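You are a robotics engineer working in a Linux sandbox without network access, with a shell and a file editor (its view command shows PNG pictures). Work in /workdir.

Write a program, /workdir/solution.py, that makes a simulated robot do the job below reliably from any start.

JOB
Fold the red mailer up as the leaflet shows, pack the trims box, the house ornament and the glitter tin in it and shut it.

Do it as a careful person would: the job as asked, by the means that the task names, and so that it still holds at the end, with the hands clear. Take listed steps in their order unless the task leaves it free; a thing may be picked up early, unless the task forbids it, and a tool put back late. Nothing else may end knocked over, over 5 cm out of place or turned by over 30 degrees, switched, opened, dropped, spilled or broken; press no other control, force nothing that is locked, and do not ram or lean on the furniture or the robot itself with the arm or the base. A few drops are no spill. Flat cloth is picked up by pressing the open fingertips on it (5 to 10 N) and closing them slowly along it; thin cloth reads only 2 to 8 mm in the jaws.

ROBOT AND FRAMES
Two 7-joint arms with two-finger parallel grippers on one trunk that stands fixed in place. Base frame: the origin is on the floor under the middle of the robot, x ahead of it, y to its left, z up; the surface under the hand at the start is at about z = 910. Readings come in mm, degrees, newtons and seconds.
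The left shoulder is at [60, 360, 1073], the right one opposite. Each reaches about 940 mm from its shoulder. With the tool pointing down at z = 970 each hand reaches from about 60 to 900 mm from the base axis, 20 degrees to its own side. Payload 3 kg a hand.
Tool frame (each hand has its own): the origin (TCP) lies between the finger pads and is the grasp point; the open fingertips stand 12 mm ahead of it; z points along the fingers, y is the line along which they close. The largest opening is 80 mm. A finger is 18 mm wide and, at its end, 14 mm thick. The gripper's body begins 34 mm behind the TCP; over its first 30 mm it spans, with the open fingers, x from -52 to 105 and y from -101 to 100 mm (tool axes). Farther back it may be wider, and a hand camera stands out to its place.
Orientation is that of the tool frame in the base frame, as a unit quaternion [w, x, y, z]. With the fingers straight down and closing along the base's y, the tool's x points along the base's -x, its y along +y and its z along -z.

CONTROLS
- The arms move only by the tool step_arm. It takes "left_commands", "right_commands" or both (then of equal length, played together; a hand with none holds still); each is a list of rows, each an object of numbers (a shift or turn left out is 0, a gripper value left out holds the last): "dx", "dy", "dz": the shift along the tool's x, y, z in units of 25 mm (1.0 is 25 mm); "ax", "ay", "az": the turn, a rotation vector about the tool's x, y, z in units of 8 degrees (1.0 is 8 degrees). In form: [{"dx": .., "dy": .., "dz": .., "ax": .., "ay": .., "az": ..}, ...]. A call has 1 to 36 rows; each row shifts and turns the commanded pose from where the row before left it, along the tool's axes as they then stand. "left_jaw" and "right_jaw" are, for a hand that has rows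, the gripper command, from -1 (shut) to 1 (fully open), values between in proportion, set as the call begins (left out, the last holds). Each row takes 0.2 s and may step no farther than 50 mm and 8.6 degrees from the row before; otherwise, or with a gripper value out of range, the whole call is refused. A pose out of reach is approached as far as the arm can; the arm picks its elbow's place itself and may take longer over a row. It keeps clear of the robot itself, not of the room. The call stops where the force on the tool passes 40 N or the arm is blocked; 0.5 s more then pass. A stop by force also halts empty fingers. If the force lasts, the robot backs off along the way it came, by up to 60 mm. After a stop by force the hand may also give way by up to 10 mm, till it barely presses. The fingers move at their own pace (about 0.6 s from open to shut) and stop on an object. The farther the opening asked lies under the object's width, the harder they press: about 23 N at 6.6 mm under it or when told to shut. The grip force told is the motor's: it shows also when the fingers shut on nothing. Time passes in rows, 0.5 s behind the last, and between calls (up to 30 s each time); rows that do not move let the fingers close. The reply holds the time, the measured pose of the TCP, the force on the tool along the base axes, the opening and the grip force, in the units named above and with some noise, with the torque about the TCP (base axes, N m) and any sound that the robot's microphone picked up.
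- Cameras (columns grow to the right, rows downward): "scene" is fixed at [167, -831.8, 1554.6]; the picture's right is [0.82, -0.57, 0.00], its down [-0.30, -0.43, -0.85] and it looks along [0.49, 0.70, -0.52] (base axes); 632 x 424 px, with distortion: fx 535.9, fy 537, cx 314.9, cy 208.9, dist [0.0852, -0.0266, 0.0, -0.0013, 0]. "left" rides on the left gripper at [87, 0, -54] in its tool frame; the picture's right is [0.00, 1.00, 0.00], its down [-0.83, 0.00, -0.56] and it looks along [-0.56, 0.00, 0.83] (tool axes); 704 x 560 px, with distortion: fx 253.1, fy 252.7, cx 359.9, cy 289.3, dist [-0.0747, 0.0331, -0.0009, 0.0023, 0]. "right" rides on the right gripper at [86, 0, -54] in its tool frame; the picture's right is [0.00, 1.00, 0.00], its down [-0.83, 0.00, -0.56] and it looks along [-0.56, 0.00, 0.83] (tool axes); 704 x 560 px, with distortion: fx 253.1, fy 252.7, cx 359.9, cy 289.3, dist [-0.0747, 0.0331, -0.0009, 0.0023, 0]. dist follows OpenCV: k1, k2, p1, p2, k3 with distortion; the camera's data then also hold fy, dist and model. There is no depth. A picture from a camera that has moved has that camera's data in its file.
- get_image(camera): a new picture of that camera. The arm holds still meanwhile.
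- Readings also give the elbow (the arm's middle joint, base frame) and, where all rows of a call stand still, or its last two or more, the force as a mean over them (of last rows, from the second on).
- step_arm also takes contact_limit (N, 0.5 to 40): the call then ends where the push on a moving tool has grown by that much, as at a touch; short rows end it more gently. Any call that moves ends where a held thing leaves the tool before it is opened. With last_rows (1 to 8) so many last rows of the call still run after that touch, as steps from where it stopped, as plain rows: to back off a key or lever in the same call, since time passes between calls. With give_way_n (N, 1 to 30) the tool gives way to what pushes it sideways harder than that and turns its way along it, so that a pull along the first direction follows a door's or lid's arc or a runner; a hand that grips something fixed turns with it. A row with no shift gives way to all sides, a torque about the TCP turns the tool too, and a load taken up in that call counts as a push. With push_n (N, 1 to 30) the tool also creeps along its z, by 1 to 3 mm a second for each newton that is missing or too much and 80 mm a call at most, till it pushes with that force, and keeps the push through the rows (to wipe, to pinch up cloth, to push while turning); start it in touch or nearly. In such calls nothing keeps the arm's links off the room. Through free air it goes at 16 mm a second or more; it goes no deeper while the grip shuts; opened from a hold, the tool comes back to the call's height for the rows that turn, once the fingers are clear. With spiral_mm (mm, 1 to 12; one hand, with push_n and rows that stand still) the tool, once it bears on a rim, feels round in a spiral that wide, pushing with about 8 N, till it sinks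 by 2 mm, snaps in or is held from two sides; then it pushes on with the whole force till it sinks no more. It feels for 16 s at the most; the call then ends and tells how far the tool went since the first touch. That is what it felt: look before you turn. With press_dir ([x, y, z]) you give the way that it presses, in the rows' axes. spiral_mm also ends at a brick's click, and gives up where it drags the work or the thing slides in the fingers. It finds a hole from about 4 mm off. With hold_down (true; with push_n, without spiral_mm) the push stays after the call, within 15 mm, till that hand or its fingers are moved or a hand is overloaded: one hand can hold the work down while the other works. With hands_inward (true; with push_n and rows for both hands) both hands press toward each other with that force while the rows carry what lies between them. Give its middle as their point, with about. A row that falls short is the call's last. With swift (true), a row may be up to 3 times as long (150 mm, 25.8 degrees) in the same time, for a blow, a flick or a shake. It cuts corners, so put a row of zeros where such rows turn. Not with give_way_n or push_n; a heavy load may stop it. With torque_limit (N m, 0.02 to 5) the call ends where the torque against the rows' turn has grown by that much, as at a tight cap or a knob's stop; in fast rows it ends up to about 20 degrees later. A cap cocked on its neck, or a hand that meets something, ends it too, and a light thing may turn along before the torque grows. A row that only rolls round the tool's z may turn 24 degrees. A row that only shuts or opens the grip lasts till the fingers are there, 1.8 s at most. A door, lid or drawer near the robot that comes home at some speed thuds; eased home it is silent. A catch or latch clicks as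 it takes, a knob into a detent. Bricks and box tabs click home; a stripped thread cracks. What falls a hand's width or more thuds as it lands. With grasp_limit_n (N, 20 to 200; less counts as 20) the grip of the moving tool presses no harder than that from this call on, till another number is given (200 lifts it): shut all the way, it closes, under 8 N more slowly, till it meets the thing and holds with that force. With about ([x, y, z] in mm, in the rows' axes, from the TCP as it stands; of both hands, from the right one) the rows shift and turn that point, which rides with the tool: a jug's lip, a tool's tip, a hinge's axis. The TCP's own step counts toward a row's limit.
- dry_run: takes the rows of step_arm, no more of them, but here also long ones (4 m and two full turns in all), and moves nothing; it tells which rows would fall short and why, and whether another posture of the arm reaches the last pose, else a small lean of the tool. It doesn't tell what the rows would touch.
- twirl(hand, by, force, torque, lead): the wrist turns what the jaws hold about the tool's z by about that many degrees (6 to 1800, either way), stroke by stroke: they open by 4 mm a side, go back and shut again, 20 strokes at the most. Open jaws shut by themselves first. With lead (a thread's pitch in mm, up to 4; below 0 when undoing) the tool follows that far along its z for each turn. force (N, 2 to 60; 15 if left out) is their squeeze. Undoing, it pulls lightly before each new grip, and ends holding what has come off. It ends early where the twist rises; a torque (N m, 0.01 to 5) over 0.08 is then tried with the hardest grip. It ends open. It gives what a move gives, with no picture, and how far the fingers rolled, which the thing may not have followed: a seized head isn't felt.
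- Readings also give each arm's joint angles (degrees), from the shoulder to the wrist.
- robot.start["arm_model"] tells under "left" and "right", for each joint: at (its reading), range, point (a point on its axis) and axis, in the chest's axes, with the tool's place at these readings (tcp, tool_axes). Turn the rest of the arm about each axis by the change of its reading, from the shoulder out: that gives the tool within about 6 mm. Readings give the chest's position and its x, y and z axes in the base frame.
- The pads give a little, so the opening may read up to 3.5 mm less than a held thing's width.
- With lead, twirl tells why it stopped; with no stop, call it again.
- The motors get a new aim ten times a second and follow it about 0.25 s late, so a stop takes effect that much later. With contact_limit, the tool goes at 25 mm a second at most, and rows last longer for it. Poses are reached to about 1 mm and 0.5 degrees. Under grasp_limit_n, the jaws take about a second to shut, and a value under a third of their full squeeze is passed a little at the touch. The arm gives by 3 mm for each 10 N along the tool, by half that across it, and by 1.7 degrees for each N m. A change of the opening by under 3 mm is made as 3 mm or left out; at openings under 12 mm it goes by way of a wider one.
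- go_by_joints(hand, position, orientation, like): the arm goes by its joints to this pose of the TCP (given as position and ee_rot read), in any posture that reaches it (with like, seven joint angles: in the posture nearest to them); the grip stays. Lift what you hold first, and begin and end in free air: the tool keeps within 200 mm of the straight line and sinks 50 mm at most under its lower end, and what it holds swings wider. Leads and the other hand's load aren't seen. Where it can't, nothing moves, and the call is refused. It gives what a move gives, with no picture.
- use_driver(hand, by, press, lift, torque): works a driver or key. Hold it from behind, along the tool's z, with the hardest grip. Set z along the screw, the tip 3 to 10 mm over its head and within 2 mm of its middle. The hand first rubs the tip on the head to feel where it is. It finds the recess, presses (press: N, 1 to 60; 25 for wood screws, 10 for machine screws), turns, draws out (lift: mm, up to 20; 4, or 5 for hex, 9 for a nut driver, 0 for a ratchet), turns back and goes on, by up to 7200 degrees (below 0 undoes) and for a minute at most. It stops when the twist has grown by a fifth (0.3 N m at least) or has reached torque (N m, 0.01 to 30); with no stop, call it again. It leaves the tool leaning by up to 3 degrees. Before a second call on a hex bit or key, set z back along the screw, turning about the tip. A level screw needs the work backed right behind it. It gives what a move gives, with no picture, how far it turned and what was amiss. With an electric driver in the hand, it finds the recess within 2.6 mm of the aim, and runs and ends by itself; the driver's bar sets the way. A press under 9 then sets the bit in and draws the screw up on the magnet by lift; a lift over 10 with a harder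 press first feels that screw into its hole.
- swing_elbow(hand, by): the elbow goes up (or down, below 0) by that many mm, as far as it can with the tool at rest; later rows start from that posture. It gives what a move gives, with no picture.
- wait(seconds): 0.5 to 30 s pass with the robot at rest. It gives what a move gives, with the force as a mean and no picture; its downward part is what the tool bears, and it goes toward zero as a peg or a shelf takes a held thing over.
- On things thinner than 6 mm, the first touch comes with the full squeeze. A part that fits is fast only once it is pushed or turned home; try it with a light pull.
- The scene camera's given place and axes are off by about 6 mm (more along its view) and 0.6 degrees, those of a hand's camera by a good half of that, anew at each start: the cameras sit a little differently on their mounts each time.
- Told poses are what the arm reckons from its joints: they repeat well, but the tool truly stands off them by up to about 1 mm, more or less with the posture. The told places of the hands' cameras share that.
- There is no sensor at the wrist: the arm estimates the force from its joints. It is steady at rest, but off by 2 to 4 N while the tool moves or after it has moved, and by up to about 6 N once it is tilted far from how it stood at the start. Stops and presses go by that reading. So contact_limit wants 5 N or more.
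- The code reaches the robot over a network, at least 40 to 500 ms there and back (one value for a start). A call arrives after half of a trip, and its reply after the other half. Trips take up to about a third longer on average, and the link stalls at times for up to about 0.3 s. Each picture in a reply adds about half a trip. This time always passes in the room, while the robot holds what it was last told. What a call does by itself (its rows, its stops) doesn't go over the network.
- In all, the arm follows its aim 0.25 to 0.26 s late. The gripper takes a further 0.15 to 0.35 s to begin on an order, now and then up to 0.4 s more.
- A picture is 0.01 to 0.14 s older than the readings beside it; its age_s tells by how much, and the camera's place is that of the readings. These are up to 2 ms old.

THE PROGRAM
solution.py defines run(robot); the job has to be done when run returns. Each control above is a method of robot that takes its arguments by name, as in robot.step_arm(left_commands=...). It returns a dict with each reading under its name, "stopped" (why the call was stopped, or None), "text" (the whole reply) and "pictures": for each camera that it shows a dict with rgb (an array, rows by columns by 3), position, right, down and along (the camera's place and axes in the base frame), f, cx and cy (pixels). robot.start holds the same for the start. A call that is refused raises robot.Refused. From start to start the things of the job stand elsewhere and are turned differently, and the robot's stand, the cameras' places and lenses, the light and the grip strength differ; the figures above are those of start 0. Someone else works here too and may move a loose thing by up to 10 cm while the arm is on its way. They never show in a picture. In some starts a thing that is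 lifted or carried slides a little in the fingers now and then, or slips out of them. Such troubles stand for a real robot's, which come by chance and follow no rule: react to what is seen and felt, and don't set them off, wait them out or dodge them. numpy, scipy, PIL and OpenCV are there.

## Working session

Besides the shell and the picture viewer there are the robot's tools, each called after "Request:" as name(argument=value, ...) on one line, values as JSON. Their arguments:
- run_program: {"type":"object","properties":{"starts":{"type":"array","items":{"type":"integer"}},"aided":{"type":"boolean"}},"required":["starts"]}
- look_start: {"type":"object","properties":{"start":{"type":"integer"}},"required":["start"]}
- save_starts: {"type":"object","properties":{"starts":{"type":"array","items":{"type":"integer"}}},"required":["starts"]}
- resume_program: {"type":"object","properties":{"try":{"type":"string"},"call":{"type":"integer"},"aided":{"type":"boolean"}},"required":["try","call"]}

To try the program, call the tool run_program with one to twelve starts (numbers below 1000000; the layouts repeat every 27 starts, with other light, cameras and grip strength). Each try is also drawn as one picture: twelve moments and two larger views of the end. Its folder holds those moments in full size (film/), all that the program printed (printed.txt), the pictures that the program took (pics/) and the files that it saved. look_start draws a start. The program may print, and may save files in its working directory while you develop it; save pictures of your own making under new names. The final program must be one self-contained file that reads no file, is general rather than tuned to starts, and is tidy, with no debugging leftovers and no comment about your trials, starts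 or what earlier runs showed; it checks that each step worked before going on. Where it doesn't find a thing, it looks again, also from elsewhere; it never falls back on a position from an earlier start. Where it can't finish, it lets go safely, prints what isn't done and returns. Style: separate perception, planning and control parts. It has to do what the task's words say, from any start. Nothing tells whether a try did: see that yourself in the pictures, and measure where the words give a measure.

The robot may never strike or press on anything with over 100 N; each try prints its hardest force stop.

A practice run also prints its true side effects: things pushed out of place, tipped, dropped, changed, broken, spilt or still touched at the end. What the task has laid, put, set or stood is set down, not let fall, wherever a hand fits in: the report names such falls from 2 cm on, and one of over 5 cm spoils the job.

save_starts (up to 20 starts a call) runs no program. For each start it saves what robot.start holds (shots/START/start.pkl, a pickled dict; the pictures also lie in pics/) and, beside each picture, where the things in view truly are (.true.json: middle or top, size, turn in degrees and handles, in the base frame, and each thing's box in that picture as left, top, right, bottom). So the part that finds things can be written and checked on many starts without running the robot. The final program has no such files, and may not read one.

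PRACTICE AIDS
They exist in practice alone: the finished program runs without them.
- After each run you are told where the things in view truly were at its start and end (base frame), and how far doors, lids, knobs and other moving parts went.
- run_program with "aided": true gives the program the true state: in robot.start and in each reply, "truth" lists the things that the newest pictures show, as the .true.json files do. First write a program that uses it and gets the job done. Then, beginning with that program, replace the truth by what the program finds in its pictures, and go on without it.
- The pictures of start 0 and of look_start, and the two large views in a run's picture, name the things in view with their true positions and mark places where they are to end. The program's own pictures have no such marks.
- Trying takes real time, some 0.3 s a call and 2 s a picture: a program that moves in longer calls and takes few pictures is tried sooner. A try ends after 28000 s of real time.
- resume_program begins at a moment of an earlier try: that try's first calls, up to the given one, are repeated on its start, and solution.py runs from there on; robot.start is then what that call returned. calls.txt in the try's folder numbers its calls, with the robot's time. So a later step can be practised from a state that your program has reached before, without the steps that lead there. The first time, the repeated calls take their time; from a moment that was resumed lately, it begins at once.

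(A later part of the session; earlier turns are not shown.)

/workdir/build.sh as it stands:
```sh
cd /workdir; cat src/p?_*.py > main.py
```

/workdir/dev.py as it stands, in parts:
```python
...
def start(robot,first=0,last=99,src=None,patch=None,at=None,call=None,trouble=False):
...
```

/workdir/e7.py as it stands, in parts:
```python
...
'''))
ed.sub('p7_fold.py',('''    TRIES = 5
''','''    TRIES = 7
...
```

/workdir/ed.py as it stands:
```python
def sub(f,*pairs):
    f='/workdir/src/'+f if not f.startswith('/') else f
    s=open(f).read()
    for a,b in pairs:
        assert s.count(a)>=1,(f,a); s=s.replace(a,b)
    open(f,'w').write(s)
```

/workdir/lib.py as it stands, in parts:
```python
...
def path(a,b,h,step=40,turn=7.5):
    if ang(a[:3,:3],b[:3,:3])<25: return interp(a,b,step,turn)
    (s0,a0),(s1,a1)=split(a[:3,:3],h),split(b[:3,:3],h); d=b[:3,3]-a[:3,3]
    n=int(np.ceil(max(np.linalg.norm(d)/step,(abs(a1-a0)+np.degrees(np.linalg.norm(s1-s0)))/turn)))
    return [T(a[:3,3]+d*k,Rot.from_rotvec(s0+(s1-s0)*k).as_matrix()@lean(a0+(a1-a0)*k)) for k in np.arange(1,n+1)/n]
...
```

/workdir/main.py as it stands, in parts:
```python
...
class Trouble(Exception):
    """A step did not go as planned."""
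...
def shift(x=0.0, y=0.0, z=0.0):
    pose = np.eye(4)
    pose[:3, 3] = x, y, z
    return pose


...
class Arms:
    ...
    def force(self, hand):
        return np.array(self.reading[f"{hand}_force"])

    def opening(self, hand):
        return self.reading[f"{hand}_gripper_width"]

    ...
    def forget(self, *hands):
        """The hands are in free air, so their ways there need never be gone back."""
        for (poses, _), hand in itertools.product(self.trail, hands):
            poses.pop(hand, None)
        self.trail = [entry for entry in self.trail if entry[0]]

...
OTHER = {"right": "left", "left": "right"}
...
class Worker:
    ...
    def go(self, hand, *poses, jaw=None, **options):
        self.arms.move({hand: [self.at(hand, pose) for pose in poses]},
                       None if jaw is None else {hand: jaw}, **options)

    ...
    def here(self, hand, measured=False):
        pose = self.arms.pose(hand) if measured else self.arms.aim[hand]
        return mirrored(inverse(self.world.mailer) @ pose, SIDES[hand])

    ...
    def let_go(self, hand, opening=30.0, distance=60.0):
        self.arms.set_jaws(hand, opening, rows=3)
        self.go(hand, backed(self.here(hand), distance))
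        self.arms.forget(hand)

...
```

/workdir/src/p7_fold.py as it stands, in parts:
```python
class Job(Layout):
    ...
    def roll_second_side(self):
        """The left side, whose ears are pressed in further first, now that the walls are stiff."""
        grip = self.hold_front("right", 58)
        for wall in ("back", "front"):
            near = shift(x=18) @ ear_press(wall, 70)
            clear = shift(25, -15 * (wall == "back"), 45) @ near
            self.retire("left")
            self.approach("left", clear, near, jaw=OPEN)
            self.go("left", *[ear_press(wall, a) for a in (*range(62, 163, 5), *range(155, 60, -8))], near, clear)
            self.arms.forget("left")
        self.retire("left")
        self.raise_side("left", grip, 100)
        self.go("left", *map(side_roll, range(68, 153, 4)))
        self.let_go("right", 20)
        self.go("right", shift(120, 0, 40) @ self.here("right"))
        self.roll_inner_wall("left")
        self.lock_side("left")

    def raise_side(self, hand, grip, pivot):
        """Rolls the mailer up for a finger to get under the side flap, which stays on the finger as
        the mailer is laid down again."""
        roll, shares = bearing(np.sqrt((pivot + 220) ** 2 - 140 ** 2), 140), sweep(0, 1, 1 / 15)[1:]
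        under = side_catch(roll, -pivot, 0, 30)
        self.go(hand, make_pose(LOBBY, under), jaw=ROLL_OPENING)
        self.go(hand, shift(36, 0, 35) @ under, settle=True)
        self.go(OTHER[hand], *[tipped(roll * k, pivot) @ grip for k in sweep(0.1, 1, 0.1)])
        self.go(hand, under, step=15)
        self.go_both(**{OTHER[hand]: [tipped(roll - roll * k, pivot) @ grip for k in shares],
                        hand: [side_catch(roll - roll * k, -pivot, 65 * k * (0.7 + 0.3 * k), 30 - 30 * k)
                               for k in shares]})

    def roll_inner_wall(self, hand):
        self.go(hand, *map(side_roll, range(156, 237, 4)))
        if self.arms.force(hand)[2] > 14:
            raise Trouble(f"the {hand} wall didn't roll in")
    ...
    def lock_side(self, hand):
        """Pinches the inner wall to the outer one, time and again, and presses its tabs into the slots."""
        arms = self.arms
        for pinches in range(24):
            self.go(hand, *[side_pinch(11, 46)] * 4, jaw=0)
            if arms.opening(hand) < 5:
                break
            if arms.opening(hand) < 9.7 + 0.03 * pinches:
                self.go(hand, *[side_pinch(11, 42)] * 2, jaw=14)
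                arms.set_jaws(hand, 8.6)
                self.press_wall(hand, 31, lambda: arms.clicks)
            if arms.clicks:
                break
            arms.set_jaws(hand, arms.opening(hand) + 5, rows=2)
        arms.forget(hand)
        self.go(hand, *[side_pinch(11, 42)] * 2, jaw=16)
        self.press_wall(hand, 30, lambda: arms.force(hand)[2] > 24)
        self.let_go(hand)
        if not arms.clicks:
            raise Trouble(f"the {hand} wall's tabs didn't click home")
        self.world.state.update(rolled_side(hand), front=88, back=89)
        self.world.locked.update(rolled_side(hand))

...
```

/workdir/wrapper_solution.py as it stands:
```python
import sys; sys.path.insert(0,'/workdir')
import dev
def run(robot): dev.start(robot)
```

```bash
cd /workdir && python3 - <<'E'
import ed
ed.sub('p7_fold.py',
('''        self.go("right", shift(120, 0, 40) @ self.here("right"))
        self.roll_inner_wall("left")''','''        self.go("right", shift(120, 0, 40) @ self.here("right"))
        self.arms.forget("right")
        self.roll_inner_wall("left")'''),
('''                               for k in shares]})

    def roll_inner_wall''','''                               for k in shares]})
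        if self.arms.force(OTHER[hand])[2] > 12:
            raise Trouble("the mailer has slid in the fingers")

    def roll_inner_wall'''),
('''            if arms.opening(hand) < 5:
                break
''','''            if arms.opening(hand) < 5:
                self.let_go(hand)
                raise Trouble(f"the {hand} wall isn't between the fingers")
'''))
E
bash build.sh; cat > solution.py <<'E'
import sys; sys.path.insert(0,'/workdir')
import dev
def run(robot): dev.start(robot, first=7, last=8, src='151_start117')
E
```

```text
(no output)
```

Request:
resume_program(try="151_start117", call=316, aided=true)

```text
start 117: the program ran to its end; ended at 686 s after 127 calls; force stops 0; side effects: none; picture: runs/152_start117/film.png
truly, at the start (base frame, mm): red mailer middle [557.0, 134.0, 911.0], turned -87.0 degrees; trims box middle [806.0, -61.0, 919.0], turned -106.0 degrees; red mailer inside top [561.0, 134.0, 913.0], turned -87.0 degrees; house ornament middle [693.0, -179.0, 919.0], turned 176.0 degrees; glitter tin middle [803.0, -163.0, 919.0], turned -135.0 degrees; snowy tree middle [618.0, -310.0, 957.0], turned -90.0 degrees; snowy tree middle [565.0, -257.0, 957.0], turned -90.0 degrees; red door gable middle [502.0, -350.0, 975.0], turned -135.0 degrees; blue window gable middle [531.0, -380.0, 975.0], turned -135.0 degrees; red mailer left front ear middle [463.0, 248.0, 911.0], turned to -0.0 degrees (shut 90.0, open 0.0); window wall middle [472.0, -320.0, 949.0], turned -135.0 degrees; red mailer left outer wall middle [549.0, 266.0, 911.0], turned to -0.0 degrees (shut 90.0, open 0.0); red mailer left wall top middle [547.0, 304.0, 911.0], turned to 0.0 degrees (shut 90.0, open 0.0); window wall middle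 [442.0, -290.0, 949.0], turned -135.0 degrees; red mailer front wall middle [469.0, 129.0, 911.0], turned to -0.0 degrees (shut 90.0, open 0.0); red mailer left inner wall middle [545.0, 340.0, 911.0], turned to 0.0 degrees (shut 90.0, open 0.0)
truly, at the end (base frame, mm): red mailer middle [561.0, 198.0, 911.0], turned -90.0 degrees; trims box middle [806.0, -61.0, 919.0], turned -106.0 degrees; red mailer inside top [565.0, 198.0, 913.0], turned -90.0 degrees; house ornament middle [693.0, -179.0, 919.0], turned 176.0 degrees; glitter tin middle [803.0, -163.0, 919.0], turned -135.0 degrees; red mailer right lid wing middle [617.0, 86.0, 1032.0], turned to -1.0 degrees (shut 90.0, open 0.0); red mailer left lid wing middle [616.0, 311.0, 1032.0], turned to -0.8 degrees (shut 90.0, open 0.0); red mailer right wall top middle [561.0, 103.0, 980.0], turned to 88.7 degrees (shut 90.0, open 0.0); red mailer left wall top middle [560.0, 293.0, 980.0], turned to 89.5 degrees (shut 90.0, open 0.0); red mailer left front ear middle [530.0, 293.0, 944.0], turned to 89.5 degrees (shut 90.0, open 0.0); red mailer right front ear middle [531.0, 103.0, 944.0], turned to 89.5 degrees (shut 90.0, open 0.0); red mailer tuck flap middle [617.0, 198.0, 1115.0], turned to 0.8 degrees (shut 90.0, open 0.0); red mailer right outer wall middle [561.0, 100.0, 946.0], turned to 89.6 degrees (shut 90.0, open 0.0); red mailer left outer wall middle [560.0, 297.0, 946.0], turned to 89.6 degrees (shut 90.0, open 0.0); red mailer right inner wall middle [561.0, 107.0, 946.0], turned to 90.7 degrees (shut 90.0, open 0.0); red mailer left inner wall middle [560.0, 290.0, 946.0], turned to 89.9 degrees (shut 90.0, open 0.0)
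truly, parts that move: red mailer left front ear turns from 90 (shut) to 0 (open) degrees: -0 at the start, -26.3 to 124.3 on the way, 89.5 at the end; red mailer left outer wall turns from 90 (shut) to 0 (open) degrees: -0 at the start, -4.9 to 90.4 on the way, 89.6 at the end; red mailer left wall top turns from 90 (shut) to 0 (open) degrees: 0 at the start, -1.7 to 98.5 on the way, 89.5 at the end; red mailer front wall turns from 90 (shut) to 0 (open) degrees: -0 at the start, -0 to 146.5 on the way, 89.2 at the end; red mailer left inner wall turns from 90 (shut) to 0 (open) degrees: 0 at the start, -1.3 to 110.1 on the way, 89.9 at the end; red mailer right outer wall turns from 90 (shut) to 0 (open) degrees: -0 at the start, -2.1 to 90.4 on the way, 89.6 at the end; red mailer right wall top turns from 90 (shut) to 0 (open) degrees: 0 at the start, -0.6 to 98.1 on the way, 88.7 at the end; red mailer left back ear turns from 90 (shut) to 0 (open) degrees: 0 at the start, -31.3 to 133.3 on the way, 89.5 at the end
Trying to roll the left wall in: the mailer has slid in the fingers.
```

```bash
cd /workdir && sed -n '/#34[4-9]/,/#375/p' runs/152_start117/log.txt | cut -c1-170 | head -50
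```

```text
  .#344 t=522 roll_second_side>raise_side:2319 l p[ 556  467 1039] F[-2 -2 -1] w49.8 g0  | [ 16  10 -46 117  47  88 -47]
  .#346 MOVED red mailer [556 195 912 -90] -> [558 185 928 -90  10] since 344
  .#346 t=525 roll_second_side>raise_side:2320 r p[501 117 962] F[-1  1  2] w2.7 g33  | [ -5  28  52 119 -11  23 -41]
  .#347 t=527 roll_second_side>raise_side:2321 l p[ 556  431 1002] F[-2 -1  1] w49.8 g0  | [ 18  11 -43 122  50  82 -48]
  .#349 MOVED red mailer [558 185 928 -90] -> [559 197 912 -90   1] since 347
  .#349 t=531 roll_second_side>raise_side:2322 r p[503 136 955] F[-2 -8 22] w2.7 g33 l p[ 555  384 1005] F[-2 -1 -1] w49.8 g0 lfe=80 lbe=78 | [ 16  31  38 100 -25  54 -26
== TROUBLE #349 the mailer has slid in the fingers
  .#351 MOVED red mailer [559 197 912 -90] -> [558 191 946 -90  20] since 349
  .#351 t=535 go_back:1642 r p[502 118 965] F[-1  2 10] w2.7 g33 l p[ 556  431 1002] F[-2 -1  1] w49.8 g0 lwt=-1 low=-4 | [ -5  28  52 119 -10  24 -42] [ 20  11 -45 122  
  .#352 t=536 go_back:1642 l p[ 556  467 1039] F[-1 -2  1] w49.8 g0 lwt=-1 | [ 17  10 -46 117  47  88 -47]
  .#354 MOVED red mailer [558 191 946 -90] -> [558 197 912 -90   1] since 352
  .#354 t=539 go_back:1642 r p[502 136 955] F[-4 -8 18] w2.7 g33  | [ 17  31  37 100 -25  54 -26]
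  .#356 t=542 go_back:1642 l p[ 470  434 1094] F[-2 -2 -1] w49.8 g0 lfe=80 lbe=78 | [ 17 -16 -43 133  33  82 -34]
  .#358 t=545 go_back:1642 l p[ 446  354 1144] F[0 0 0] w49.8 g0 lfe=80 lbe=78 | [ 16 -48 -21 156  13  45 -55]
  .#359 t=546 go_back:1645 l p[ 445  354 1144] F[0 0 0] w79.8 g0 lfe=80 lbe=78 | [ 16 -48 -21 156  13  45 -55]
  .#360 t=548 go_back:1642 r p[502 137 954] F[-4 -6 17] w2.7 g33 lfe=80 lbe=78 | [ 17  31  37 100 -25  55 -26]
  .#361 t=550 go_back:1645 r p[502 136 954] F[-2 -1  2] w35.7 g0 lfe=80 lbe=78 | [ 17  31  37 100 -25  55 -27]
  .#363 t=552 go_back:1642 r p[ 500  138 1016] F[-1  0  1] w35.7 g0 lfe=80 lbe=78 | [ 16  27  39  97 -20  62 -29]
  .#365 t=556 go_back:1642 r p[ 472  -45 1095] F[-1  2  2] w35.7 g0 lfe=80 lbe=78 | [  1  -9  36 124   4  61 -56]
  .#367 t=559 look>retire:1717 r p[ 447   35 1146] F[0 0 2] w35.7 g0 lfe=80 lbe=78 | [  3 -21  42 137  29  26 -20]
 #369 begin>look 0.87 [557 197 -90] err [-1.1  0.3  0.3] lfe=80-81 lbe=78+0
  .#371 t=565 look>retire:1717 r p[ 426   64 1191] F[-2 -1  2] w35.7 g0 lfe=80 lbe=78 | [-17 -27  61 121  15  52  23]
  .#373 t=568 look>retire:1717 l p[ 426  324 1190] F[0 0 0] w79.8 g0 lfe=80 lbe=78 | [  1 -50   2 152   8  54 -15]
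 #376 begin>look 0.87 [557 197 -90] err [-0.9  0.4  0.3] f=88-0 lfe=80-81 lbe=78+0
  .#378 t=578 hold_front>approach:1707 r p[ 474  -43 1096] F[-2  1  3] w35.7 g0 lfe=80 | [ -6  -9  42 123   6  62 -57]
  .#380 t=580 hold_front>approach:1709 r p[ 502  140 1017] F[0 0 3] w35.7 g0 lfe=80 lbe=78 | [ 12  30  44  95 -25  64 -27]
 #381 check hold_front 0.63 [-0.1  1.2 -0.8] true [ 0.9 -0.4 -0.3]
  .#383 t=583 roll_second_side>hold_front:1760 r p[502 140 946] F[ 0 -1  2] w35.7 g0 lfe=80 lbe=78 | [ 14  34  41  99 -29  56 -24]
  .#384 t=585 hold_front>shut_on_card:1752 r p[502 139 946] F[ 0 -1  2] w2.7 g33 lfe=80 lbe=78 | [ 14  34  41  99 -29  56 -24]
  .#386 t=587 roll_second_side>retire:1717 l p[ 446  357 1144] F[ 0 -2  1] w79.8 g0 lfe=80 lbe=78 | [ 16 -48 -22 156  13  45 -55]
  .#388 t=590 roll_second_side>approach:1707 l p[ 471  436 1094] F[ 0 -1  1] w79.8 g0 lfe=80 lbe=78 | [  3 -40 -17 163  18  22 -32]
  .#390 t=592 roll_second_side>approach:1709 l p[579 376 958] F[ 1 -3  1] w79.8 g0 lbe=78 lfe=80 | [ 75   4 -71 142  94  10 -88]
  .#392 t=600 roll_side>roll_second_side:2302 l p[ 563  402 1003] F[-1 -2  0] w79.8 g0 lbe=80 | [ 46 -13 -46 151  50   2 -55]
  .#394 t=603 roll_second_side>retire:1717 l p[ 446  358 1145] F[-1  0  0] w79.8 g0 lfe=80 lbe=80 | [ 15 -47 -21 156  14  46 -56]
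  .#396 t=606 roll_second_side>approach:1707 l p[ 471  438 1095] F[-1 -1  1] w79.8 g0 lfe=80 lbe=80 | [  2 -20 -17 135   8  71 -16]
  .#398 t=608 roll_second_side>approach:1709 l p[537 378 954] F[-1 -1  0] w79.8 g0 lfe=80 lbe=80 | [  8   0 -14 136  19  50 -19]
  .#400 t=616 roll_side>roll_second_side:2302 l p[ 538  403 1001] F[-1 -2  0] w79.8 g0 lfe=83 | [  6  -4 -15 133  16  56 -19]
  .#402 t=620 roll_second_side>retire:1717 l p[ 446  357 1146] F[-1 -2  0] w79.8 g0 lfe=83 lbe=80 | [ 14 -47 -20 156  15  46 -57]
  .#404 t=623 roll_second_side>raise_side:2318 l p[ 471  438 1096] F[-1 -3 -1] w49.8 g0 lfe=83 lbe=80 | [ 15 -15 -41 132  34  83 -34]
  .#406 t=624 roll_second_side>raise_side:2319 l p[ 556  469 1038] F[-2 -2  1] w49.8 g0  | [ 15  11 -44 117  47  88 -47]
  .#408 MOVED red mailer [557 197 912 -90] -> [557 186 956 -90  26] since 406
  .#408 t=627 roll_second_side>raise_side:2320 r p[502 120 962] F[0 1 1] w2.7 g33  | [ -9  32  56 118 -17  25 -37]
  .#409 t=628 roll_second_side>raise_side:2321 l p[ 556  434 1003] F[-2 -2  0] w49.8 g0  | [ 17  11 -42 122  50  82 -48]
  .#411 MOVED red mailer [557 186 956 -90] -> [558 197 912 -90   0] since 409
  .#411 t=632 roll_second_side>raise_side:2322 r p[503 139 946] F[0 0 1] w2.7 g33 l p[ 556  387 1006] F[-1  0  0] w49.5 g0 liw=7 lwt=8 low=57 lfe=85 lbe=86 | [ 14  34  41
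  .#413 t=637 roll_side>roll_second_side:2306 l p[548 295 998] F[ 1 -2  2] w49.8 g1 lwt=52 liw=12 | [ 33 -10 -30 146  43  31 -36]
  .#414 t=639 roll_second_side>let_go:1773 r p[503 140 946] F[-1  0  2] w19.8 g0 lwt=53 liw=12 | [ 14  35  41  98 -29  57 -25]
  .#415 t=640 roll_second_side>let_go:1774 r p[ 501  140 1007] F[-1 -1  2] w19.8 g0 lwt=54 liw=11 | [ 13  30  44  96 -25  63 -27]
  .#417 t=641 roll_side>roll_second_side:2308 r p[ 502   20 1046] F[0 0 2] w19.8 g0 lwt=55 liw=9 | [ -5  10  48 114 -10  58 -43]
  .#419 t=646 roll_second_side>roll_inner_wall:2329 l p[554 292 958] F[ 0 -2  2] w49.8 g0 liw=44 lwt=98 | [ 18  -4 -11 148  -9  18  16]
```

```bash
cd /workdir && cat vw.py; cat rm.py; grep -c "" runs/*/log.txt | wc -l; grep -h "look" runs/1[2-5]*_start*/log.txt | grep -E "[a-z]+=-?[0-9]+[-+][2-9][0-9]" | cut -c1-150 | head -30
```

```text
"""vw.views(run) -> {call: (View, state, things, truth)} from a dev run"""
import pickle,glob,numpy as np
from PIL import Image
from main import *
def records(run):
    f=open(f'/workdir/runs/{run}/views.pkl','rb'); R=[]
    while True:
        try: R.append(pickle.load(f))
        except EOFError: break
    P=sorted(p for p in glob.glob(f'/workdir/runs/{run}/pics/*.png'))[-len(R):]
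    return {r[0]:(r,p) for r,p in zip(R,P)}
def view(rec):
    (n,c,pic,rd,st,th,tr),p=rec
    class Rb: start=rd
    return Arms(Rb).view(c,{**pic,'rgb':np.array(Image.open(p).convert('RGB'))}),st,th,tr
"""rm.load(run,i) -> job ; rm.draw(job) -> map picture"""
import pickle,cv2
from main import *
np.set_printoptions(precision=1,suppress=True,linewidth=200)
def load(run,i):
    J=Job.__new__(Job); d=pickle.load(open(f'runs/{run}/job{i}.pkl','rb')); J.__dict__.update(d); return J
def draw(room,things={},state=None,pts=()):
    h=room.holding(things,state).heights; im=cv2.applyColorMap(np.uint8(np.clip(h*0.85+(h>0)*25,0,255)),cv2.COLORMAP_JET)[...,::-1].copy(); im[h==0]=0
    for n,P in things.items(): im[MAP.cover([apply(P,[(x,y,0) for x,y in THINGS[n]])])]=255
    for p in pts:
        i=np.rint(MAP.index(p)).astype(int).clip(0,np.array(h.shape)-1); im[i[...,0],i[...,1]]=(255,0,255)
    return cv2.resize(im[::-1,::-1],None,fx=2,fy=2,interpolation=cv2.INTER_NEAREST)
221
 #564 begin>look 0.83 [691 192 -90] err [-1.5 -1.8 -0.2] f=84-1 t=0+4 rfe=89-22 rt=69-9 ri=106-107 lfe=66+2
 #571 begin>look 0.82 [691 192 -90] err [-1.6 -1.8 -0.2] f=84-1 rfe=89-22 ro=89+28 rt=69-70 ri=106-5 lfe=66-68 lbe=68+2
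 #590 begin>look 0.83 [575 186 -91] err [-0.3 -1.9 -0.4] f=83-0 rfe=89-8 ro=89+10 rt=69-70 ri=106-5 lfe=66-0 lbe=68+0
 #597 begin>look 0.84 [575 186 -91] err [-0.1 -1.6 -0.4] f=83-0 rfe=89-8 ro=89+6 rt=69-70 ri=106-5 lfe=66+1 lbe=68+1
 #379 begin>look 0.83 [502  40 -80] err [-0.4 -0.  -0. ] rfe=89-66 rbe=89-36 ro=89+37 rt=89-87 ri=89-90 lfe=66+0 lbe=66+1
 #386 begin>look 0.84 [502  40 -80] err [-0.3  0.1 -0. ] f=88-0 rfe=89-23 ro=89+28 rt=89-90 lfe=66+0 lbe=66+2
 #404 begin>look 0.86 [514  45 -89] err [-0.9 -0.   0.8] rfe=89-7 ro=89+28 rt=89-90 lfe=66-0 lbe=66+1
 #411 begin>look 0.86 [514  45 -89] err [-0.9  0.1  0.8] f=87-0 rfe=89-7 ro=89+28 rt=89+10 lfe=66+0 lbe=66+2
 #548 begin>look 0.20 [568  59 -84] err [ 64.9  58.3 -40. ] f=89-60 b=89+35 l=0+48 t=0+59 rw=0+17 lw=92-104
 #555 begin>look 0.24 [542  41 -44] err [38.6 39.8 -0.4] f=89-5 b=89-103 l=0-4 lw=92-42
 #561 begin>look 0.18 [538  30 -50] err [35.4 28.8 -6.1] b=89-89 l=0+125 t=0+23 lw=92-17
 #568 begin>look 0.24 [542  41 -44] err [38.7 40.  -0.4] f=89-6 b=89-102 l=0-5 lw=92-42
 #574 begin>look 0.19 [540  34 -47] err [37.4 33.4 -3.4] b=89-91 l=0+125 t=0+24 lw=92-9
 #581 begin>look 0.24 [542  41 -44] err [38.7 39.8 -0.4] f=89-6 b=89-102 l=0-5 lw=92-42
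 #587 begin>look 0.20 [538  30 -50] err [35.3 28.8 -6.1] b=89-89 l=0+125 t=0+23 rw=0+61 lw=92-16
 #594 begin>look 0.24 [542  41 -44] err [38.7 40.  -0.4] f=89-6 b=89-103 l=0-4 lw=92-42
 #600 begin>look 0.20 [539  30 -50] err [35.6 29.2 -6.1] b=89-89 l=0+125 t=0+23 rw=0+56 lw=92-16
 #607 begin>look 0.24 [542  41 -44] err [38.7 40.1 -0.4] f=89-6 b=89-102 l=0-5 lw=92-42
 #613 begin>look 0.18 [538  30 -50] err [35.2 28.7 -6.3] b=89-89 l=0+125 t=0+23 lw=92-17
 #620 begin>look 0.24 [542  41 -44] err [38.7 40.  -0.3] f=89-6 b=89-102 l=0-5 lw=92-42
 #369 begin>look 0.87 [557 197 -90] err [-1.1  0.3  0.3] lfe=80-81 lbe=78+0
 #376 begin>look 0.87 [557 197 -90] err [-0.9  0.4  0.3] f=88-0 lfe=80-81 lbe=78+0
```

```bash
cd /workdir && cat src/p2_see.py
```

```text
# =================================================================================================
# Perception
# =================================================================================================

MOUNT_KEYS = {camera: [f"{camera} mount {i}" for i in range(6)] for camera in (*SIDES, "scene")}


def sample(image, pixels):
    """The image's values at (..., 2) pixel places; 0 outside of it."""
    flat = np.clip(pixels, -9, 9999).reshape(-1, pixels.shape[-2], 2).astype(np.float32)
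    values = cv2.remap(image, flat, None, cv2.INTER_LINEAR, borderValue=0)
    return values.reshape(pixels.shape[:-1] + image.shape[2:])


class View:
    """A picture without its distortion, with what in it is red and what the robot hides."""

    def __init__(self, camera, picture, hands):
        """hands: name: (pose, opening, elbow) at the time of the picture."""
        self.camera = camera
        self.focal = np.array([picture["f"], picture.get("fy", picture["f"])])
        self.centre = np.array([picture["cx"], picture["cy"]])
        axes = np.column_stack([picture[key] for key in ("right", "down", "along")])
        self.told = make_pose(picture["position"], Rotation.from_matrix(axes).as_matrix())
        lens = np.diag([*self.focal, 1.0])
        lens[:2, 2] = self.centre
        distortion = np.array(picture.get("dist", np.zeros(5)), float)
        rgb = np.asarray(picture["rgb"], np.float32)
        self.rgb = cv2.GaussianBlur(cv2.undistort(rgb, lens, distortion), (0, 0), 0.6)
        covered = cv2.undistort(np.ones(rgb.shape[:2], np.float32), lens, distortion) > 0.99
        shown = (covered & ~self._robot_mask(hands)).astype(np.uint8)
        self.shown = cv2.erode(shown, np.ones((7, 7)), borderValue=0).astype(np.float32)
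        r, g, b = cv2.split(self.rgb)
        self.red_level = np.maximum(np.minimum(r - g, r - 2 * g + b), 0)
        self.red = np.clip((self.red_level / (r + 12) - 0.12) / 0.3, 0, 1)

    def pose(self, state):
        """The camera's pose, corrected by the mount errors that the state holds."""
        error = [state.get(key, 0.0) for key in MOUNT_KEYS[self.camera]]
        return self.told @ make_pose(error[:3], Rotation.from_rotvec(error[3:], True).as_matrix())

    def project(self, points, state):
        """Pixels of base frame points; those behind the camera land far outside."""
        local = apply(inverse(self.pose(state)), points)
        pixels = local[..., :2] / np.maximum(local[..., 2:], 1) * self.focal + self.centre
        return np.where(local[..., 2:] > 5, np.clip(pixels, -9000, 9000), -9000)

    def rays(self, pixels, state):
        local = np.concatenate([(pixels - self.centre) / self.focal, np.ones_like(pixels[:, :1])], 1)
        return local @ self.pose(state)[:3, :3].T

    def _robot_mask(self, hands):
        mask = np.zeros(self.rgb.shape[:2], np.uint8)
        cube = np.array(corners((-55, 55), (-55, 55), (-55, 55)))
        for name, (pose, opening, elbow) in hands.items():
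            parts = [apply(pose, part) for part in hand_parts(opening)]
            if name == self.camera:
                parts = parts[:1] + parts[6:]
            else:
                parts.append(np.vstack([apply(pose, (0, 0, -WRIST)) + cube, elbow + cube]))
            for part in parts:
                pixels = self.project(wire_points(part, 9), {})
                pixels = pixels[pixels[:, 0] > -9000]
                if len(pixels) > 2:
                    cv2.fillConvexPoly(mask, cv2.convexHull(pixels.astype(np.int32)), 1)
        margin = 5 if self.camera == "scene" else 17
        return cv2.dilate(mask, np.ones((margin, margin))) > 0


class Rims:
    """Points along the rims of all panels, and the panels' outlines as half planes."""

    def __init__(self, spacing=5.0):
        points, normals, panel, self.planes = [], [], [], []
        for index, (*_, outline) in enumerate(PANELS.values()):
            outline = np.array(outline, float)
            planes = []
            for a, b in zip(outline, np.roll(outline, -1, 0)):
                length = np.linalg.norm(b - a)
                normal = np.array([b[1] - a[1], a[0] - b[0]]) / length
                normal *= np.sign(normal @ (a - outline.mean(0)))
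                planes.append([*normal, -normal @ a])
                count = max(1, int(length / spacing))
                points += [a + (b - a) * (k + 0.5) / count for k in range(count)]
                normals += [normal] * count
                panel += [index] * count
            self.planes.append(np.array(planes))
        self.points, self.normals, self.panel = np.array(points), np.array(normals), np.array(panel)
        self.cut = np.array([not self._is_crease(p) for p in self.points])

    def _is_crease(self, point):
        return sum((planes[:, :2] @ point + planes[:, 2]).max() < 0.1 for planes in self.planes) > 1

    def depths(self, poses, eye, rays):
        """For each ray from the eye, how many ray lengths away it meets the nearest panel."""
        nearest = np.full(len(rays), np.inf)
        for pose, planes in zip(poses, self.planes):
            start, along = apply(inverse(pose), eye), rays @ pose[:3, :3]
            depth = (CARD * (start[2] > CARD / 2) - start[2]) / (along[:, 2] + 1e-9)
            spot = start[:2] + depth[:, None] * along[:, :2]
            hit = (depth > 0) & ((spot @ planes[:, :2].T + planes[:, 2]).max(1) < 0)
            nearest = np.where(hit, np.minimum(nearest, depth), nearest)
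        return nearest

    def contour(self, view, state):
        """The rim points at which red should end in this view: their panels, their places on
        these, their pixels and the outward directions there."""
        poses, eye = panel_poses(state), view.pose(state)[:3, 3]
        eyes = np.array([apply(inverse(pose), eye) for pose in poses])[self.panel]
        face = CARD * (eyes[:, 2] > CARD / 2)
        local = np.column_stack([self.points, face])

        def pixels_at(offset):
            return view.project(on_panels(poses, self.panel, local + offset), state)

        pixels = pixels_at(0)
        zero = np.zeros(len(local))
        along = pixels_at(np.column_stack([-self.normals[:, 1], self.normals[:, 0], zero])) - pixels
        out = along[:, ::-1] * (1, -1) / (np.linalg.norm(along, axis=1, keepdims=True) + 1e-9)
        out *= np.sign(((pixels_at(np.column_stack([self.normals, zero])) - pixels) * out).sum(1))[:, None]
        cut_width = ((pixels_at(np.column_stack([zero, zero, CARD - 2 * face])) - pixels) * out).sum(1)
        rays = on_panels(poses, self.panel, local) - eye
        in_front = self.depths(poses, eye, rays) > 1 - 1.5 / np.linalg.norm(rays, axis=1)
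        outside, inside = (np.isfinite(self.depths(poses, eye, view.rays(pixels + d * out, state)))
                           for d in (3, -3))
        standing = np.abs(poses[self.panel, 2, 2]) < 0.9
        use = in_front & inside & (~outside | (self.cut & standing & (cut_width > 1.5)))
        use &= sample(view.shown, pixels) > 0.99
        return self.panel[use], local[use], pixels[use], out[use]


def on_panels(poses, panel, local):
    return np.einsum("nij,nj->ni", poses[panel, :3, :3], local) + poses[panel, :3, 3]


RIMS = Rims()


def find_edges(level, soft, pixels, out, reach):
    """Searches along the outward lines for the places where a colour ends. soft says how surely a
    pixel has that colour, level how much of it. Gives the offsets in pixels, NaN where none."""
    steps = np.arange(-reach - 3, reach + 3.01, 0.5)
    line = pixels[:, None] + steps[None, :, None] * out[:, None]
    drop = -ndimage.gaussian_filter1d(sample(soft, line), 2.0, axis=1, order=1, mode="nearest")
    best = np.argmax(drop * np.exp(-(steps / reach) ** 2 / 2) * (np.abs(steps) <= reach), axis=1)
    slope = np.maximum(-np.gradient(sample(level, line), axis=1), 0) ** 2
    slope *= np.abs(steps - steps[best][:, None]) <= 2.5
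    offsets = slope @ steps / (slope.sum(1) + 1e-9)
    return np.where(drop[np.arange(len(best)), best] > 0.05, offsets, np.nan)


def solve(misses, state, prior, spread, scale, nudge=0.05):
    """A few robust Gauss-Newton steps on the keys of spread, which pulls them toward the prior."""
    state, keys = dict(state), list(spread)
    pull = np.array([1 / spread[key] ** 2 for key in keys])
    miss = misses(state)
    slopes = np.column_stack([(misses({**state, key: state[key] + nudge}) - miss) / nudge for key in keys])
    away = np.array([state[key] - prior[key] for key in keys])
    step = np.zeros(len(keys))
    for _ in range(6):
        weights = 0.3 / (1 + ((miss + slopes @ step) / scale) ** 2) ** 2 / scale ** 2
        normal = (slopes.T * weights) @ slopes + np.diag(pull)
        step = -np.linalg.solve(normal, (slopes.T * weights) @ miss + pull * away)
    state.update({key: state[key] + change for key, change in zip(keys, step)})
    return state, miss + slopes @ step


def fit_mailer(views, prior, spread, reaches=(14, 9, 6, 4, 3, 3)):
    """Fits the mailer's rims to the red in the views. Gives the state and the share of the rims
    that was found where the state has them."""
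    state, share = dict(prior), 0.0
    for reach in reaches:
        found, expected = [], 0
        for view in views:
            panel, local, pixels, out = RIMS.contour(view, state)
            expected += len(panel)
            if len(panel):
                offsets = find_edges(view.red_level, view.red, pixels, out, reach)
                edges = pixels + np.nan_to_num(offsets)[:, None] * out
                ok = np.isfinite(offsets) & (sample(view.shown, edges) > 0.99)
                found.append((view, panel[ok], local[ok], edges[ok], out[ok]))
        if sum(len(item[1]) for item in found) < 20:
            return state, 0.0

        def misses(guess):
            poses = panel_poses(guess)
            return np.concatenate([((view.project(on_panels(poses, panel, local), guess) - edges) * out).sum(1)
                                   for view, panel, local, edges, out in found])

        state, miss = solve(misses, state, prior, spread, max(reach / 2.5, 1.0))
        share = np.count_nonzero(np.abs(miss) < 1.5) / expected
    return state, share


def rim_support(views, state):
    """For each panel, how many of its rim points should show in the views, and how many do."""
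    support = np.zeros((2, len(PANELS)))
    for view in views:
        panel, _, pixels, out = RIMS.contour(view, state)
        if len(panel):
            hits = np.nan_to_num(np.exp(-find_edges(view.red_level, view.red, pixels, out, 3) ** 2 / 6))
            support += np.bincount(panel, minlength=len(PANELS)), np.bincount(panel, hits, len(PANELS))
    return support


class Overlap:
    """Scores states by how much red their panels cover, less what they cover that isn't red."""

    SHRINK = 3

    def __init__(self, views):
        self.views = views
        self.gains = [((2 * view.red - 1) * view.shown)[::self.SHRINK, ::self.SHRINK] for view in views]
        self.outlines = [np.array([(u, v, CARD / 2) for u, v in panel[-1]]) for panel in PANELS.values()]
        self.breaks = np.cumsum([len(outline) for outline in self.outlines])[:-1]

    def __call__(self, state):
        points = np.vstack([apply(*pair) for pair in zip(panel_poses(state), self.outlines)])
        score = 0.0
        for view, gain in zip(self.views, self.gains):
            mask = np.zeros(gain.shape, np.uint8)
            for outline in np.split(view.project(points, state), self.breaks):
                if outline.min() > -9000:
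                    cv2.fillConvexPoly(mask, np.int32(outline * 8 / self.SHRINK), 1, shift=3)
            score += gain[mask > 0].sum()
        return score

    def scan(self, state, **choices):
        """The best of all combinations of the choices, the first of them where several are equal."""
        options = ({**state, **dict(zip(choices, values))} for values in itertools.product(*choices.values()))
        return max(options, key=self)


class Grid:
    """Cells on a level plane: rows go along the base's x, columns along its y."""

    def __init__(self, x_range, y_range, cell):
        self.cell, self.corner = cell, np.array([x_range[0], y_range[0]], float)
        self.x, self.y = np.meshgrid(np.arange(*x_range, cell), np.arange(*y_range, cell), indexing="ij")

    def index(self, points):
        return (np.asarray(points)[..., :2] - self.corner) / self.cell

    def place(self, index):
        return self.corner + np.asarray(index) * self.cell

    def points(self, z):
        return np.stack([self.x, self.y, np.full(self.x.shape, z)], -1)

    def pixels(self, view, z, state):
        return view.project(self.points(z), state)

    def cover(self, outlines):
        """The cells under convex outlines."""
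        mask = np.zeros(self.x.shape, np.uint8)
        for outline in outlines:
            cv2.fillConvexPoly(mask, np.int32(self.index(outline)[:, ::-1] * 8), 1, shift=3)
        return mask > 0


def blank_outlines(pose):
    return [apply(pose, [(u, v, 0) for u, v in panel[-1]]) for panel in PANELS.values()]


def search_blank(views, state):
    """Looks for the flat blank anywhere in reach. Gives the state and the share of it seen red."""
    grid = Grid((0, 1400), (-800, 900), 6.0)
    red, shown = np.zeros((2, *grid.x.shape), np.float32)
    for view in views:
        pixels = grid.pixels(view, state["z"] + CARD, state)
        red += sample(view.red * view.shown, pixels)
        shown += sample(view.shown, pixels)
    evidence = ((2 * red - shown) / np.maximum(shown, 1)).astype(np.float32)
    patch = Grid((-306, 307), (-306, 307), grid.cell)
    best = (-np.inf, state)
    for yaw in range(-180, 180, 4):
        shape = patch.cover(blank_outlines(turn("z", yaw))).astype(np.float32)
        scores = cv2.matchTemplate(evidence, shape, cv2.TM_CCORR) / shape.sum()
        x, y = grid.place(np.unravel_index(scores.argmax(), scores.shape)) - patch.corner
        best = max(best, (scores.max(), {**state, "x": x, "y": y, "yaw": yaw}), key=lambda b: b[0])
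    return best[1], best[0]
```

```bash
cd /workdir && cp wrapper_solution.py solution.py && cp -r src src_bak12 && cp main.py main_v152.py
```

```text
(no output)
```

Request:
run_program(starts=[114,120,121,122,123,124,125,126,127,128,129,130], aided=true)

```text
start 114: the program ran to its end; ended at 1018 s after 697 calls; force stops 1, the hardest at 40 N; side effects: none; picture: runs/153_start114/film.png
truly, at the start (base frame, mm): red mailer middle [607.0, 73.0, 911.0], turned 34.0 degrees; trims box middle [734.0, -160.0, 919.0], turned -176.0 degrees; red mailer inside top [605.0, 76.0, 913.0], turned 34.0 degrees; house ornament middle [606.0, -186.0, 919.0], turned 161.0 degrees; glitter tin middle [870.0, -53.0, 919.0], turned 12.0 degrees; window wall middle [442.0, -340.0, 949.0], turned -135.0 degrees; window wall middle [472.0, -370.0, 949.0], turned -135.0 degrees; red door gable middle [502.0, -400.0, 975.0], turned -135.0 degrees; red mailer right lid wing middle [603.0, 280.0, 911.0], turned to 0.0 degrees (shut 90.0, open 0.0); red mailer right back ear middle [658.0, 211.0, 911.0], turned to 0.0 degrees (shut 90.0, open 0.0); snowy tree middle [565.0, -307.0, 957.0], turned -90.0 degrees; blue window gable middle [531.0, -430.0, 975.0], turned -135.0 degrees; red mailer lid middle [510.0, 218.0, 911.0], turned to -0.0 degrees (shut 90.0, open 0.0); red mailer back wall middle [558.0, 146.0, 911.0], turned to -0.0 degrees (shut 90.0, open 0.0); red mailer right outer wall middle [717.0, 147.0, 911.0], turned to -0.0 degrees (shut 90.0, open 0.0); red mailer right wall top middle [748.0, 167.0, 911.0], turned to 0.0 degrees (shut 90.0, open 0.0)
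truly, at the end (base frame, mm): red mailer right wall top middle [563.0, 1.0, 980.0], turned to 88.6 degrees (shut 90.0, open 0.0); red mailer left wall top middle [562.0, 192.0, 980.0], turned to 90.4 degrees (shut 90.0, open 0.0); red mailer right front ear middle [533.0, 1.0, 944.0], turned to 89.5 degrees (shut 90.0, open 0.0); red mailer left front ear middle [531.0, 192.0, 944.0], turned to 89.5 degrees (shut 90.0, open 0.0); red mailer right lid wing middle [565.0, 10.0, 952.0], turned to 90.8 degrees (shut 90.0, open 0.0); red mailer right outer wall middle [563.0, -2.0, 946.0], turned to 89.6 degrees (shut 90.0, open 0.0); red mailer left lid wing middle [563.0, 183.0, 952.0], turned to 90.7 degrees (shut 90.0, open 0.0); red mailer right inner wall middle [563.0, 5.0, 946.0], turned to 90.8 degrees (shut 90.0, open 0.0); red mailer left outer wall middle [562.0, 195.0, 946.0], turned to 89.6 degrees (shut 90.0, open 0.0); red mailer left inner wall middle [562.0, 188.0, 946.0], turned to 89.0 degrees (shut 90.0, open 0.0); red mailer lid middle [563.0, 97.0, 977.0], turned to 91.4 degrees (shut 90.0, open 0.0); red mailer front wall middle [508.0, 96.0, 945.0], turned to 89.3 degrees (shut 90.0, open 0.0); red mailer tuck flap middle [511.0, 96.0, 944.0], turned to 88.2 degrees (shut 90.0, open 0.0); red mailer back wall middle [616.0, 97.0, 946.0], turned to 91.1 degrees (shut 90.0, open 0.0); dishwasher tablet middle [620.0, 410.0, 917.0], turned -66.0 degrees; window wall middle [442.0, -340.0, 949.0], turned -135.0 degrees
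truly, parts that move: red mailer right lid wing turns from 90 (shut) to 0 (open) degrees: 0 at the start, -1.1 to 172 on the way, 90.8 at the end; red mailer right back ear turns from 90 (shut) to 0 (open) degrees: 0 at the start, -24 to 136.1 on the way, 89.5 at the end; red mailer lid turns from 90 (shut) to 0 (open) degrees: -0 at the start, -7 to 91.4 on the way, 91.4 at the end; red mailer back wall turns from 90 (shut) to 0 (open) degrees: -0 at the start, -2.2 to 147.4 on the way, 91.1 at the end; red mailer right outer wall turns from 90 (shut) to 0 (open) degrees: -0 at the start, -1 to 90.4 on the way, 89.6 at the end; red mailer right wall top turns from 90 (shut) to 0 (open) degrees: 0 at the start, -0.5 to 97.6 on the way, 88.6 at the end; red mailer left front ear turns from 90 (shut) to 0 (open) degrees: -0 at the start, -27.9 to 123.4 on the way, 89.5 at the end; red mailer left outer wall turns from 90 (shut) to 0 (open) degrees: -0 at the start, -2.4 to 90.3 on the way, 89.6 at the end

start 120: the program ran to its end; ended at 1119 s after 665 calls; force stops 0; side effects: none; picture: runs/153_start120/film.png
truly, at the start (base frame, mm): red mailer middle [625.0, 159.0, 911.0], turned -101.0 degrees; trims box middle [663.0, -142.0, 919.0], turned 14.0 degrees; red mailer inside top [629.0, 158.0, 913.0], turned -101.0 degrees; house ornament middle [536.0, -158.0, 919.0], turned -80.0 degrees; glitter tin middle [818.0, -93.0, 919.0], turned 151.0 degrees; red door gable middle [502.0, -350.0, 975.0], turned -135.0 degrees; blue window gable middle [531.0, -380.0, 975.0], turned -135.0 degrees; window wall middle [472.0, -320.0, 949.0], turned -135.0 degrees; window wall middle [442.0, -290.0, 949.0], turned -135.0 degrees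; snowy tree middle [565.0, -257.0, 957.0], turned -90.0 degrees; snowy tree middle [618.0, -310.0, 957.0], turned -90.0 degrees; wall holder middle [487.0, -335.0, 919.0], turned -135.0 degrees; red mailer left front ear middle [564.0, 292.0, 911.0], turned to -0.0 degrees (shut 90.0, open 0.0); red mailer left outer wall middle [651.0, 289.0, 911.0], turned to -0.0 degrees (shut 90.0, open 0.0); red mailer left wall top middle [659.0, 325.0, 911.0], turned to 0.0 degrees (shut 90.0, open 0.0); red mailer front wall middle [539.0, 176.0, 911.0], turned to 0.0 degrees (shut 90.0, open 0.0)
truly, at the end (base frame, mm): red mailer middle [561.0, 100.0, 911.0], turned -89.0 degrees; red mailer right wall top middle [563.0, 5.0, 980.0], turned to 88.2 degrees (shut 90.0, open 0.0); red mailer left wall top middle [560.0, 196.0, 980.0], turned to 89.6 degrees (shut 90.0, open 0.0); red mailer right front ear middle [533.0, 5.0, 944.0], turned to 89.5 degrees (shut 90.0, open 0.0); red mailer left front ear middle [529.0, 195.0, 944.0], turned to 89.5 degrees (shut 90.0, open 0.0); red mailer right lid wing middle [564.0, 14.0, 953.0], turned to 90.9 degrees (shut 90.0, open 0.0); red mailer left lid wing middle [561.0, 187.0, 953.0], turned to 92.1 degrees (shut 90.0, open 0.0); red mailer right outer wall middle [563.0, 2.0, 946.0], turned to 89.6 degrees (shut 90.0, open 0.0); red mailer left outer wall middle [560.0, 199.0, 946.0], turned to 89.6 degrees (shut 90.0, open 0.0); red mailer right inner wall middle [563.0, 9.0, 946.0], turned to 91.2 degrees (shut 90.0, open 0.0); red mailer left inner wall middle [560.0, 192.0, 946.0], turned to 89.8 degrees (shut 90.0, open 0.0); red mailer lid middle [562.0, 100.0, 978.0], turned to 90.8 degrees (shut 90.0, open 0.0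); red mailer front wall middle [507.0, 99.0, 945.0], turned to 89.2 degrees (shut 90.0, open 0.0); red mailer tuck flap middle [510.0, 100.0, 945.0], turned to 88.9 degrees (shut 90.0, open 0.0); window wall middle [442.0, -290.0, 949.0], turned -135.0 degrees; snowy tree middle [565.0, -257.0, 957.0], turned -90.0 degrees
truly, parts that move: red mailer left front ear turns from 90 (shut) to 0 (open) degrees: -0 at the start, -27.9 to 128.7 on the way, 89.5 at the end; red mailer left outer wall turns from 90 (shut) to 0 (open) degrees: -0 at the start, -0 to 90.4 on the way, 89.6 at the end; red mailer left wall top turns from 90 (shut) to 0 (open) degrees: 0 at the start, -0.1 to 99.2 on the way, 89.6 at the end; red mailer front wall turns from 90 (shut) to 0 (open) degrees: 0 at the start, 0 to 146.9 on the way, 89.2 at the end; red mailer right wall top turns from 90 (shut) to 0 (open) degrees: 0 at the start, -0.6 to 98.8 on the way, 88.2 at the end; red mailer right outer wall turns from 90 (shut) to 0 (open) degrees: -0 at the start, -0.6 to 90.4 on the way, 89.6 at the end; red mailer right inner wall turns from 90 (shut) to 0 (open) degrees: 0 at the start, 0 to 109.6 on the way, 91.2 at the end; red mailer right back ear turns from 90 (shut) to 0 (open) degrees: 0 at the start, -24 to 132.8 on the way, 89.5 at the end

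start 121: the program ran to its end; ended at 995 s after 678 calls; force stops 0; side effects: none; picture: runs/153_start121/film.png
truly, at the start (base frame, mm): red mailer middle [665.0, 127.0, 911.0], turned -57.0 degrees; trims box middle [809.0, -215.0, 919.0], turned -9.0 degrees; red mailer inside top [668.0, 129.0, 913.0], turned -57.0 degrees; house ornament middle [586.0, -210.0, 919.0], turned 132.0 degrees; glitter tin middle [722.0, -197.0, 919.0], turned -149.0 degrees; window wall middle [492.0, -340.0, 949.0], turned -135.0 degrees; window wall middle [522.0, -370.0, 949.0], turned -135.0 degrees; red door gable middle [552.0, -400.0, 975.0], turned -135.0 degrees; snowy tree middle [615.0, -307.0, 957.0], turned -90.0 degrees; blue window gable middle [581.0, -430.0, 975.0], turned -135.0 degrees; wall holder middle [537.0, -385.0, 919.0], turned -135.0 degrees; red mailer left front ear middle [528.0, 180.0, 911.0], turned to -0.0 degrees (shut 90.0, open 0.0); red mailer left wall top middle [573.0, 270.0, 911.0], turned to 0.0 degrees (shut 90.0, open 0.0); red mailer left outer wall middle [593.0, 238.0, 911.0], turned to -0.0 degrees (shut 90.0, open 0.0); red mailer left inner wall middle [553.0, 300.0, 911.0], turned to 0.0 degrees (shut 90.0, open 0.0); snowy tree middle [668.0, -360.0, 957.0], turned -90.0 degrees
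truly, at the end (base frame, mm): red mailer left wall top middle [575.0, 194.0, 980.0], turned to 88.6 degrees (shut 90.0, open 0.0); red mailer right wall top middle [573.0, 4.0, 980.0], turned to 88.4 degrees (shut 90.0, open 0.0); red mailer left front ear middle [544.0, 194.0, 944.0], turned to 89.5 degrees (shut 90.0, open 0.0); red mailer right front ear middle [542.0, 4.0, 944.0], turned to 89.5 degrees (shut 90.0, open 0.0); red mailer left lid wing middle [576.0, 186.0, 952.0], turned to 90.7 degrees (shut 90.0, open 0.0); red mailer right lid wing middle [574.0, 12.0, 952.0], turned to 89.7 degrees (shut 90.0, open 0.0); red mailer left outer wall middle [575.0, 198.0, 946.0], turned to 89.6 degrees (shut 90.0, open 0.0); red mailer right outer wall middle [573.0, 0.0, 946.0], turned to 89.6 degrees (shut 90.0, open 0.0); red mailer left inner wall middle [574.0, 190.0, 946.0], turned to 90.8 degrees (shut 90.0, open 0.0); red mailer right inner wall middle [573.0, 8.0, 946.0], turned to 91.0 degrees (shut 90.0, open 0.0); red mailer lid middle [574.0, 99.0, 977.0], turned to 91.2 degrees (shut 90.0, open 0.0); red mailer front wall middle [519.0, 100.0, 945.0], turned to 89.2 degrees (shut 90.0, open 0.0); red mailer tuck flap middle [522.0, 100.0, 945.0], turned to 88.5 degrees (shut 90.0, open 0.0); red mailer back wall middle [627.0, 99.0, 946.0], turned to 91.1 degrees (shut 90.0, open 0.0); dishwasher tablet middle [670.0, 410.0, 917.0], turned -66.0 degrees; window wall middle [492.0, -340.0, 949.0], turned -135.0 degrees
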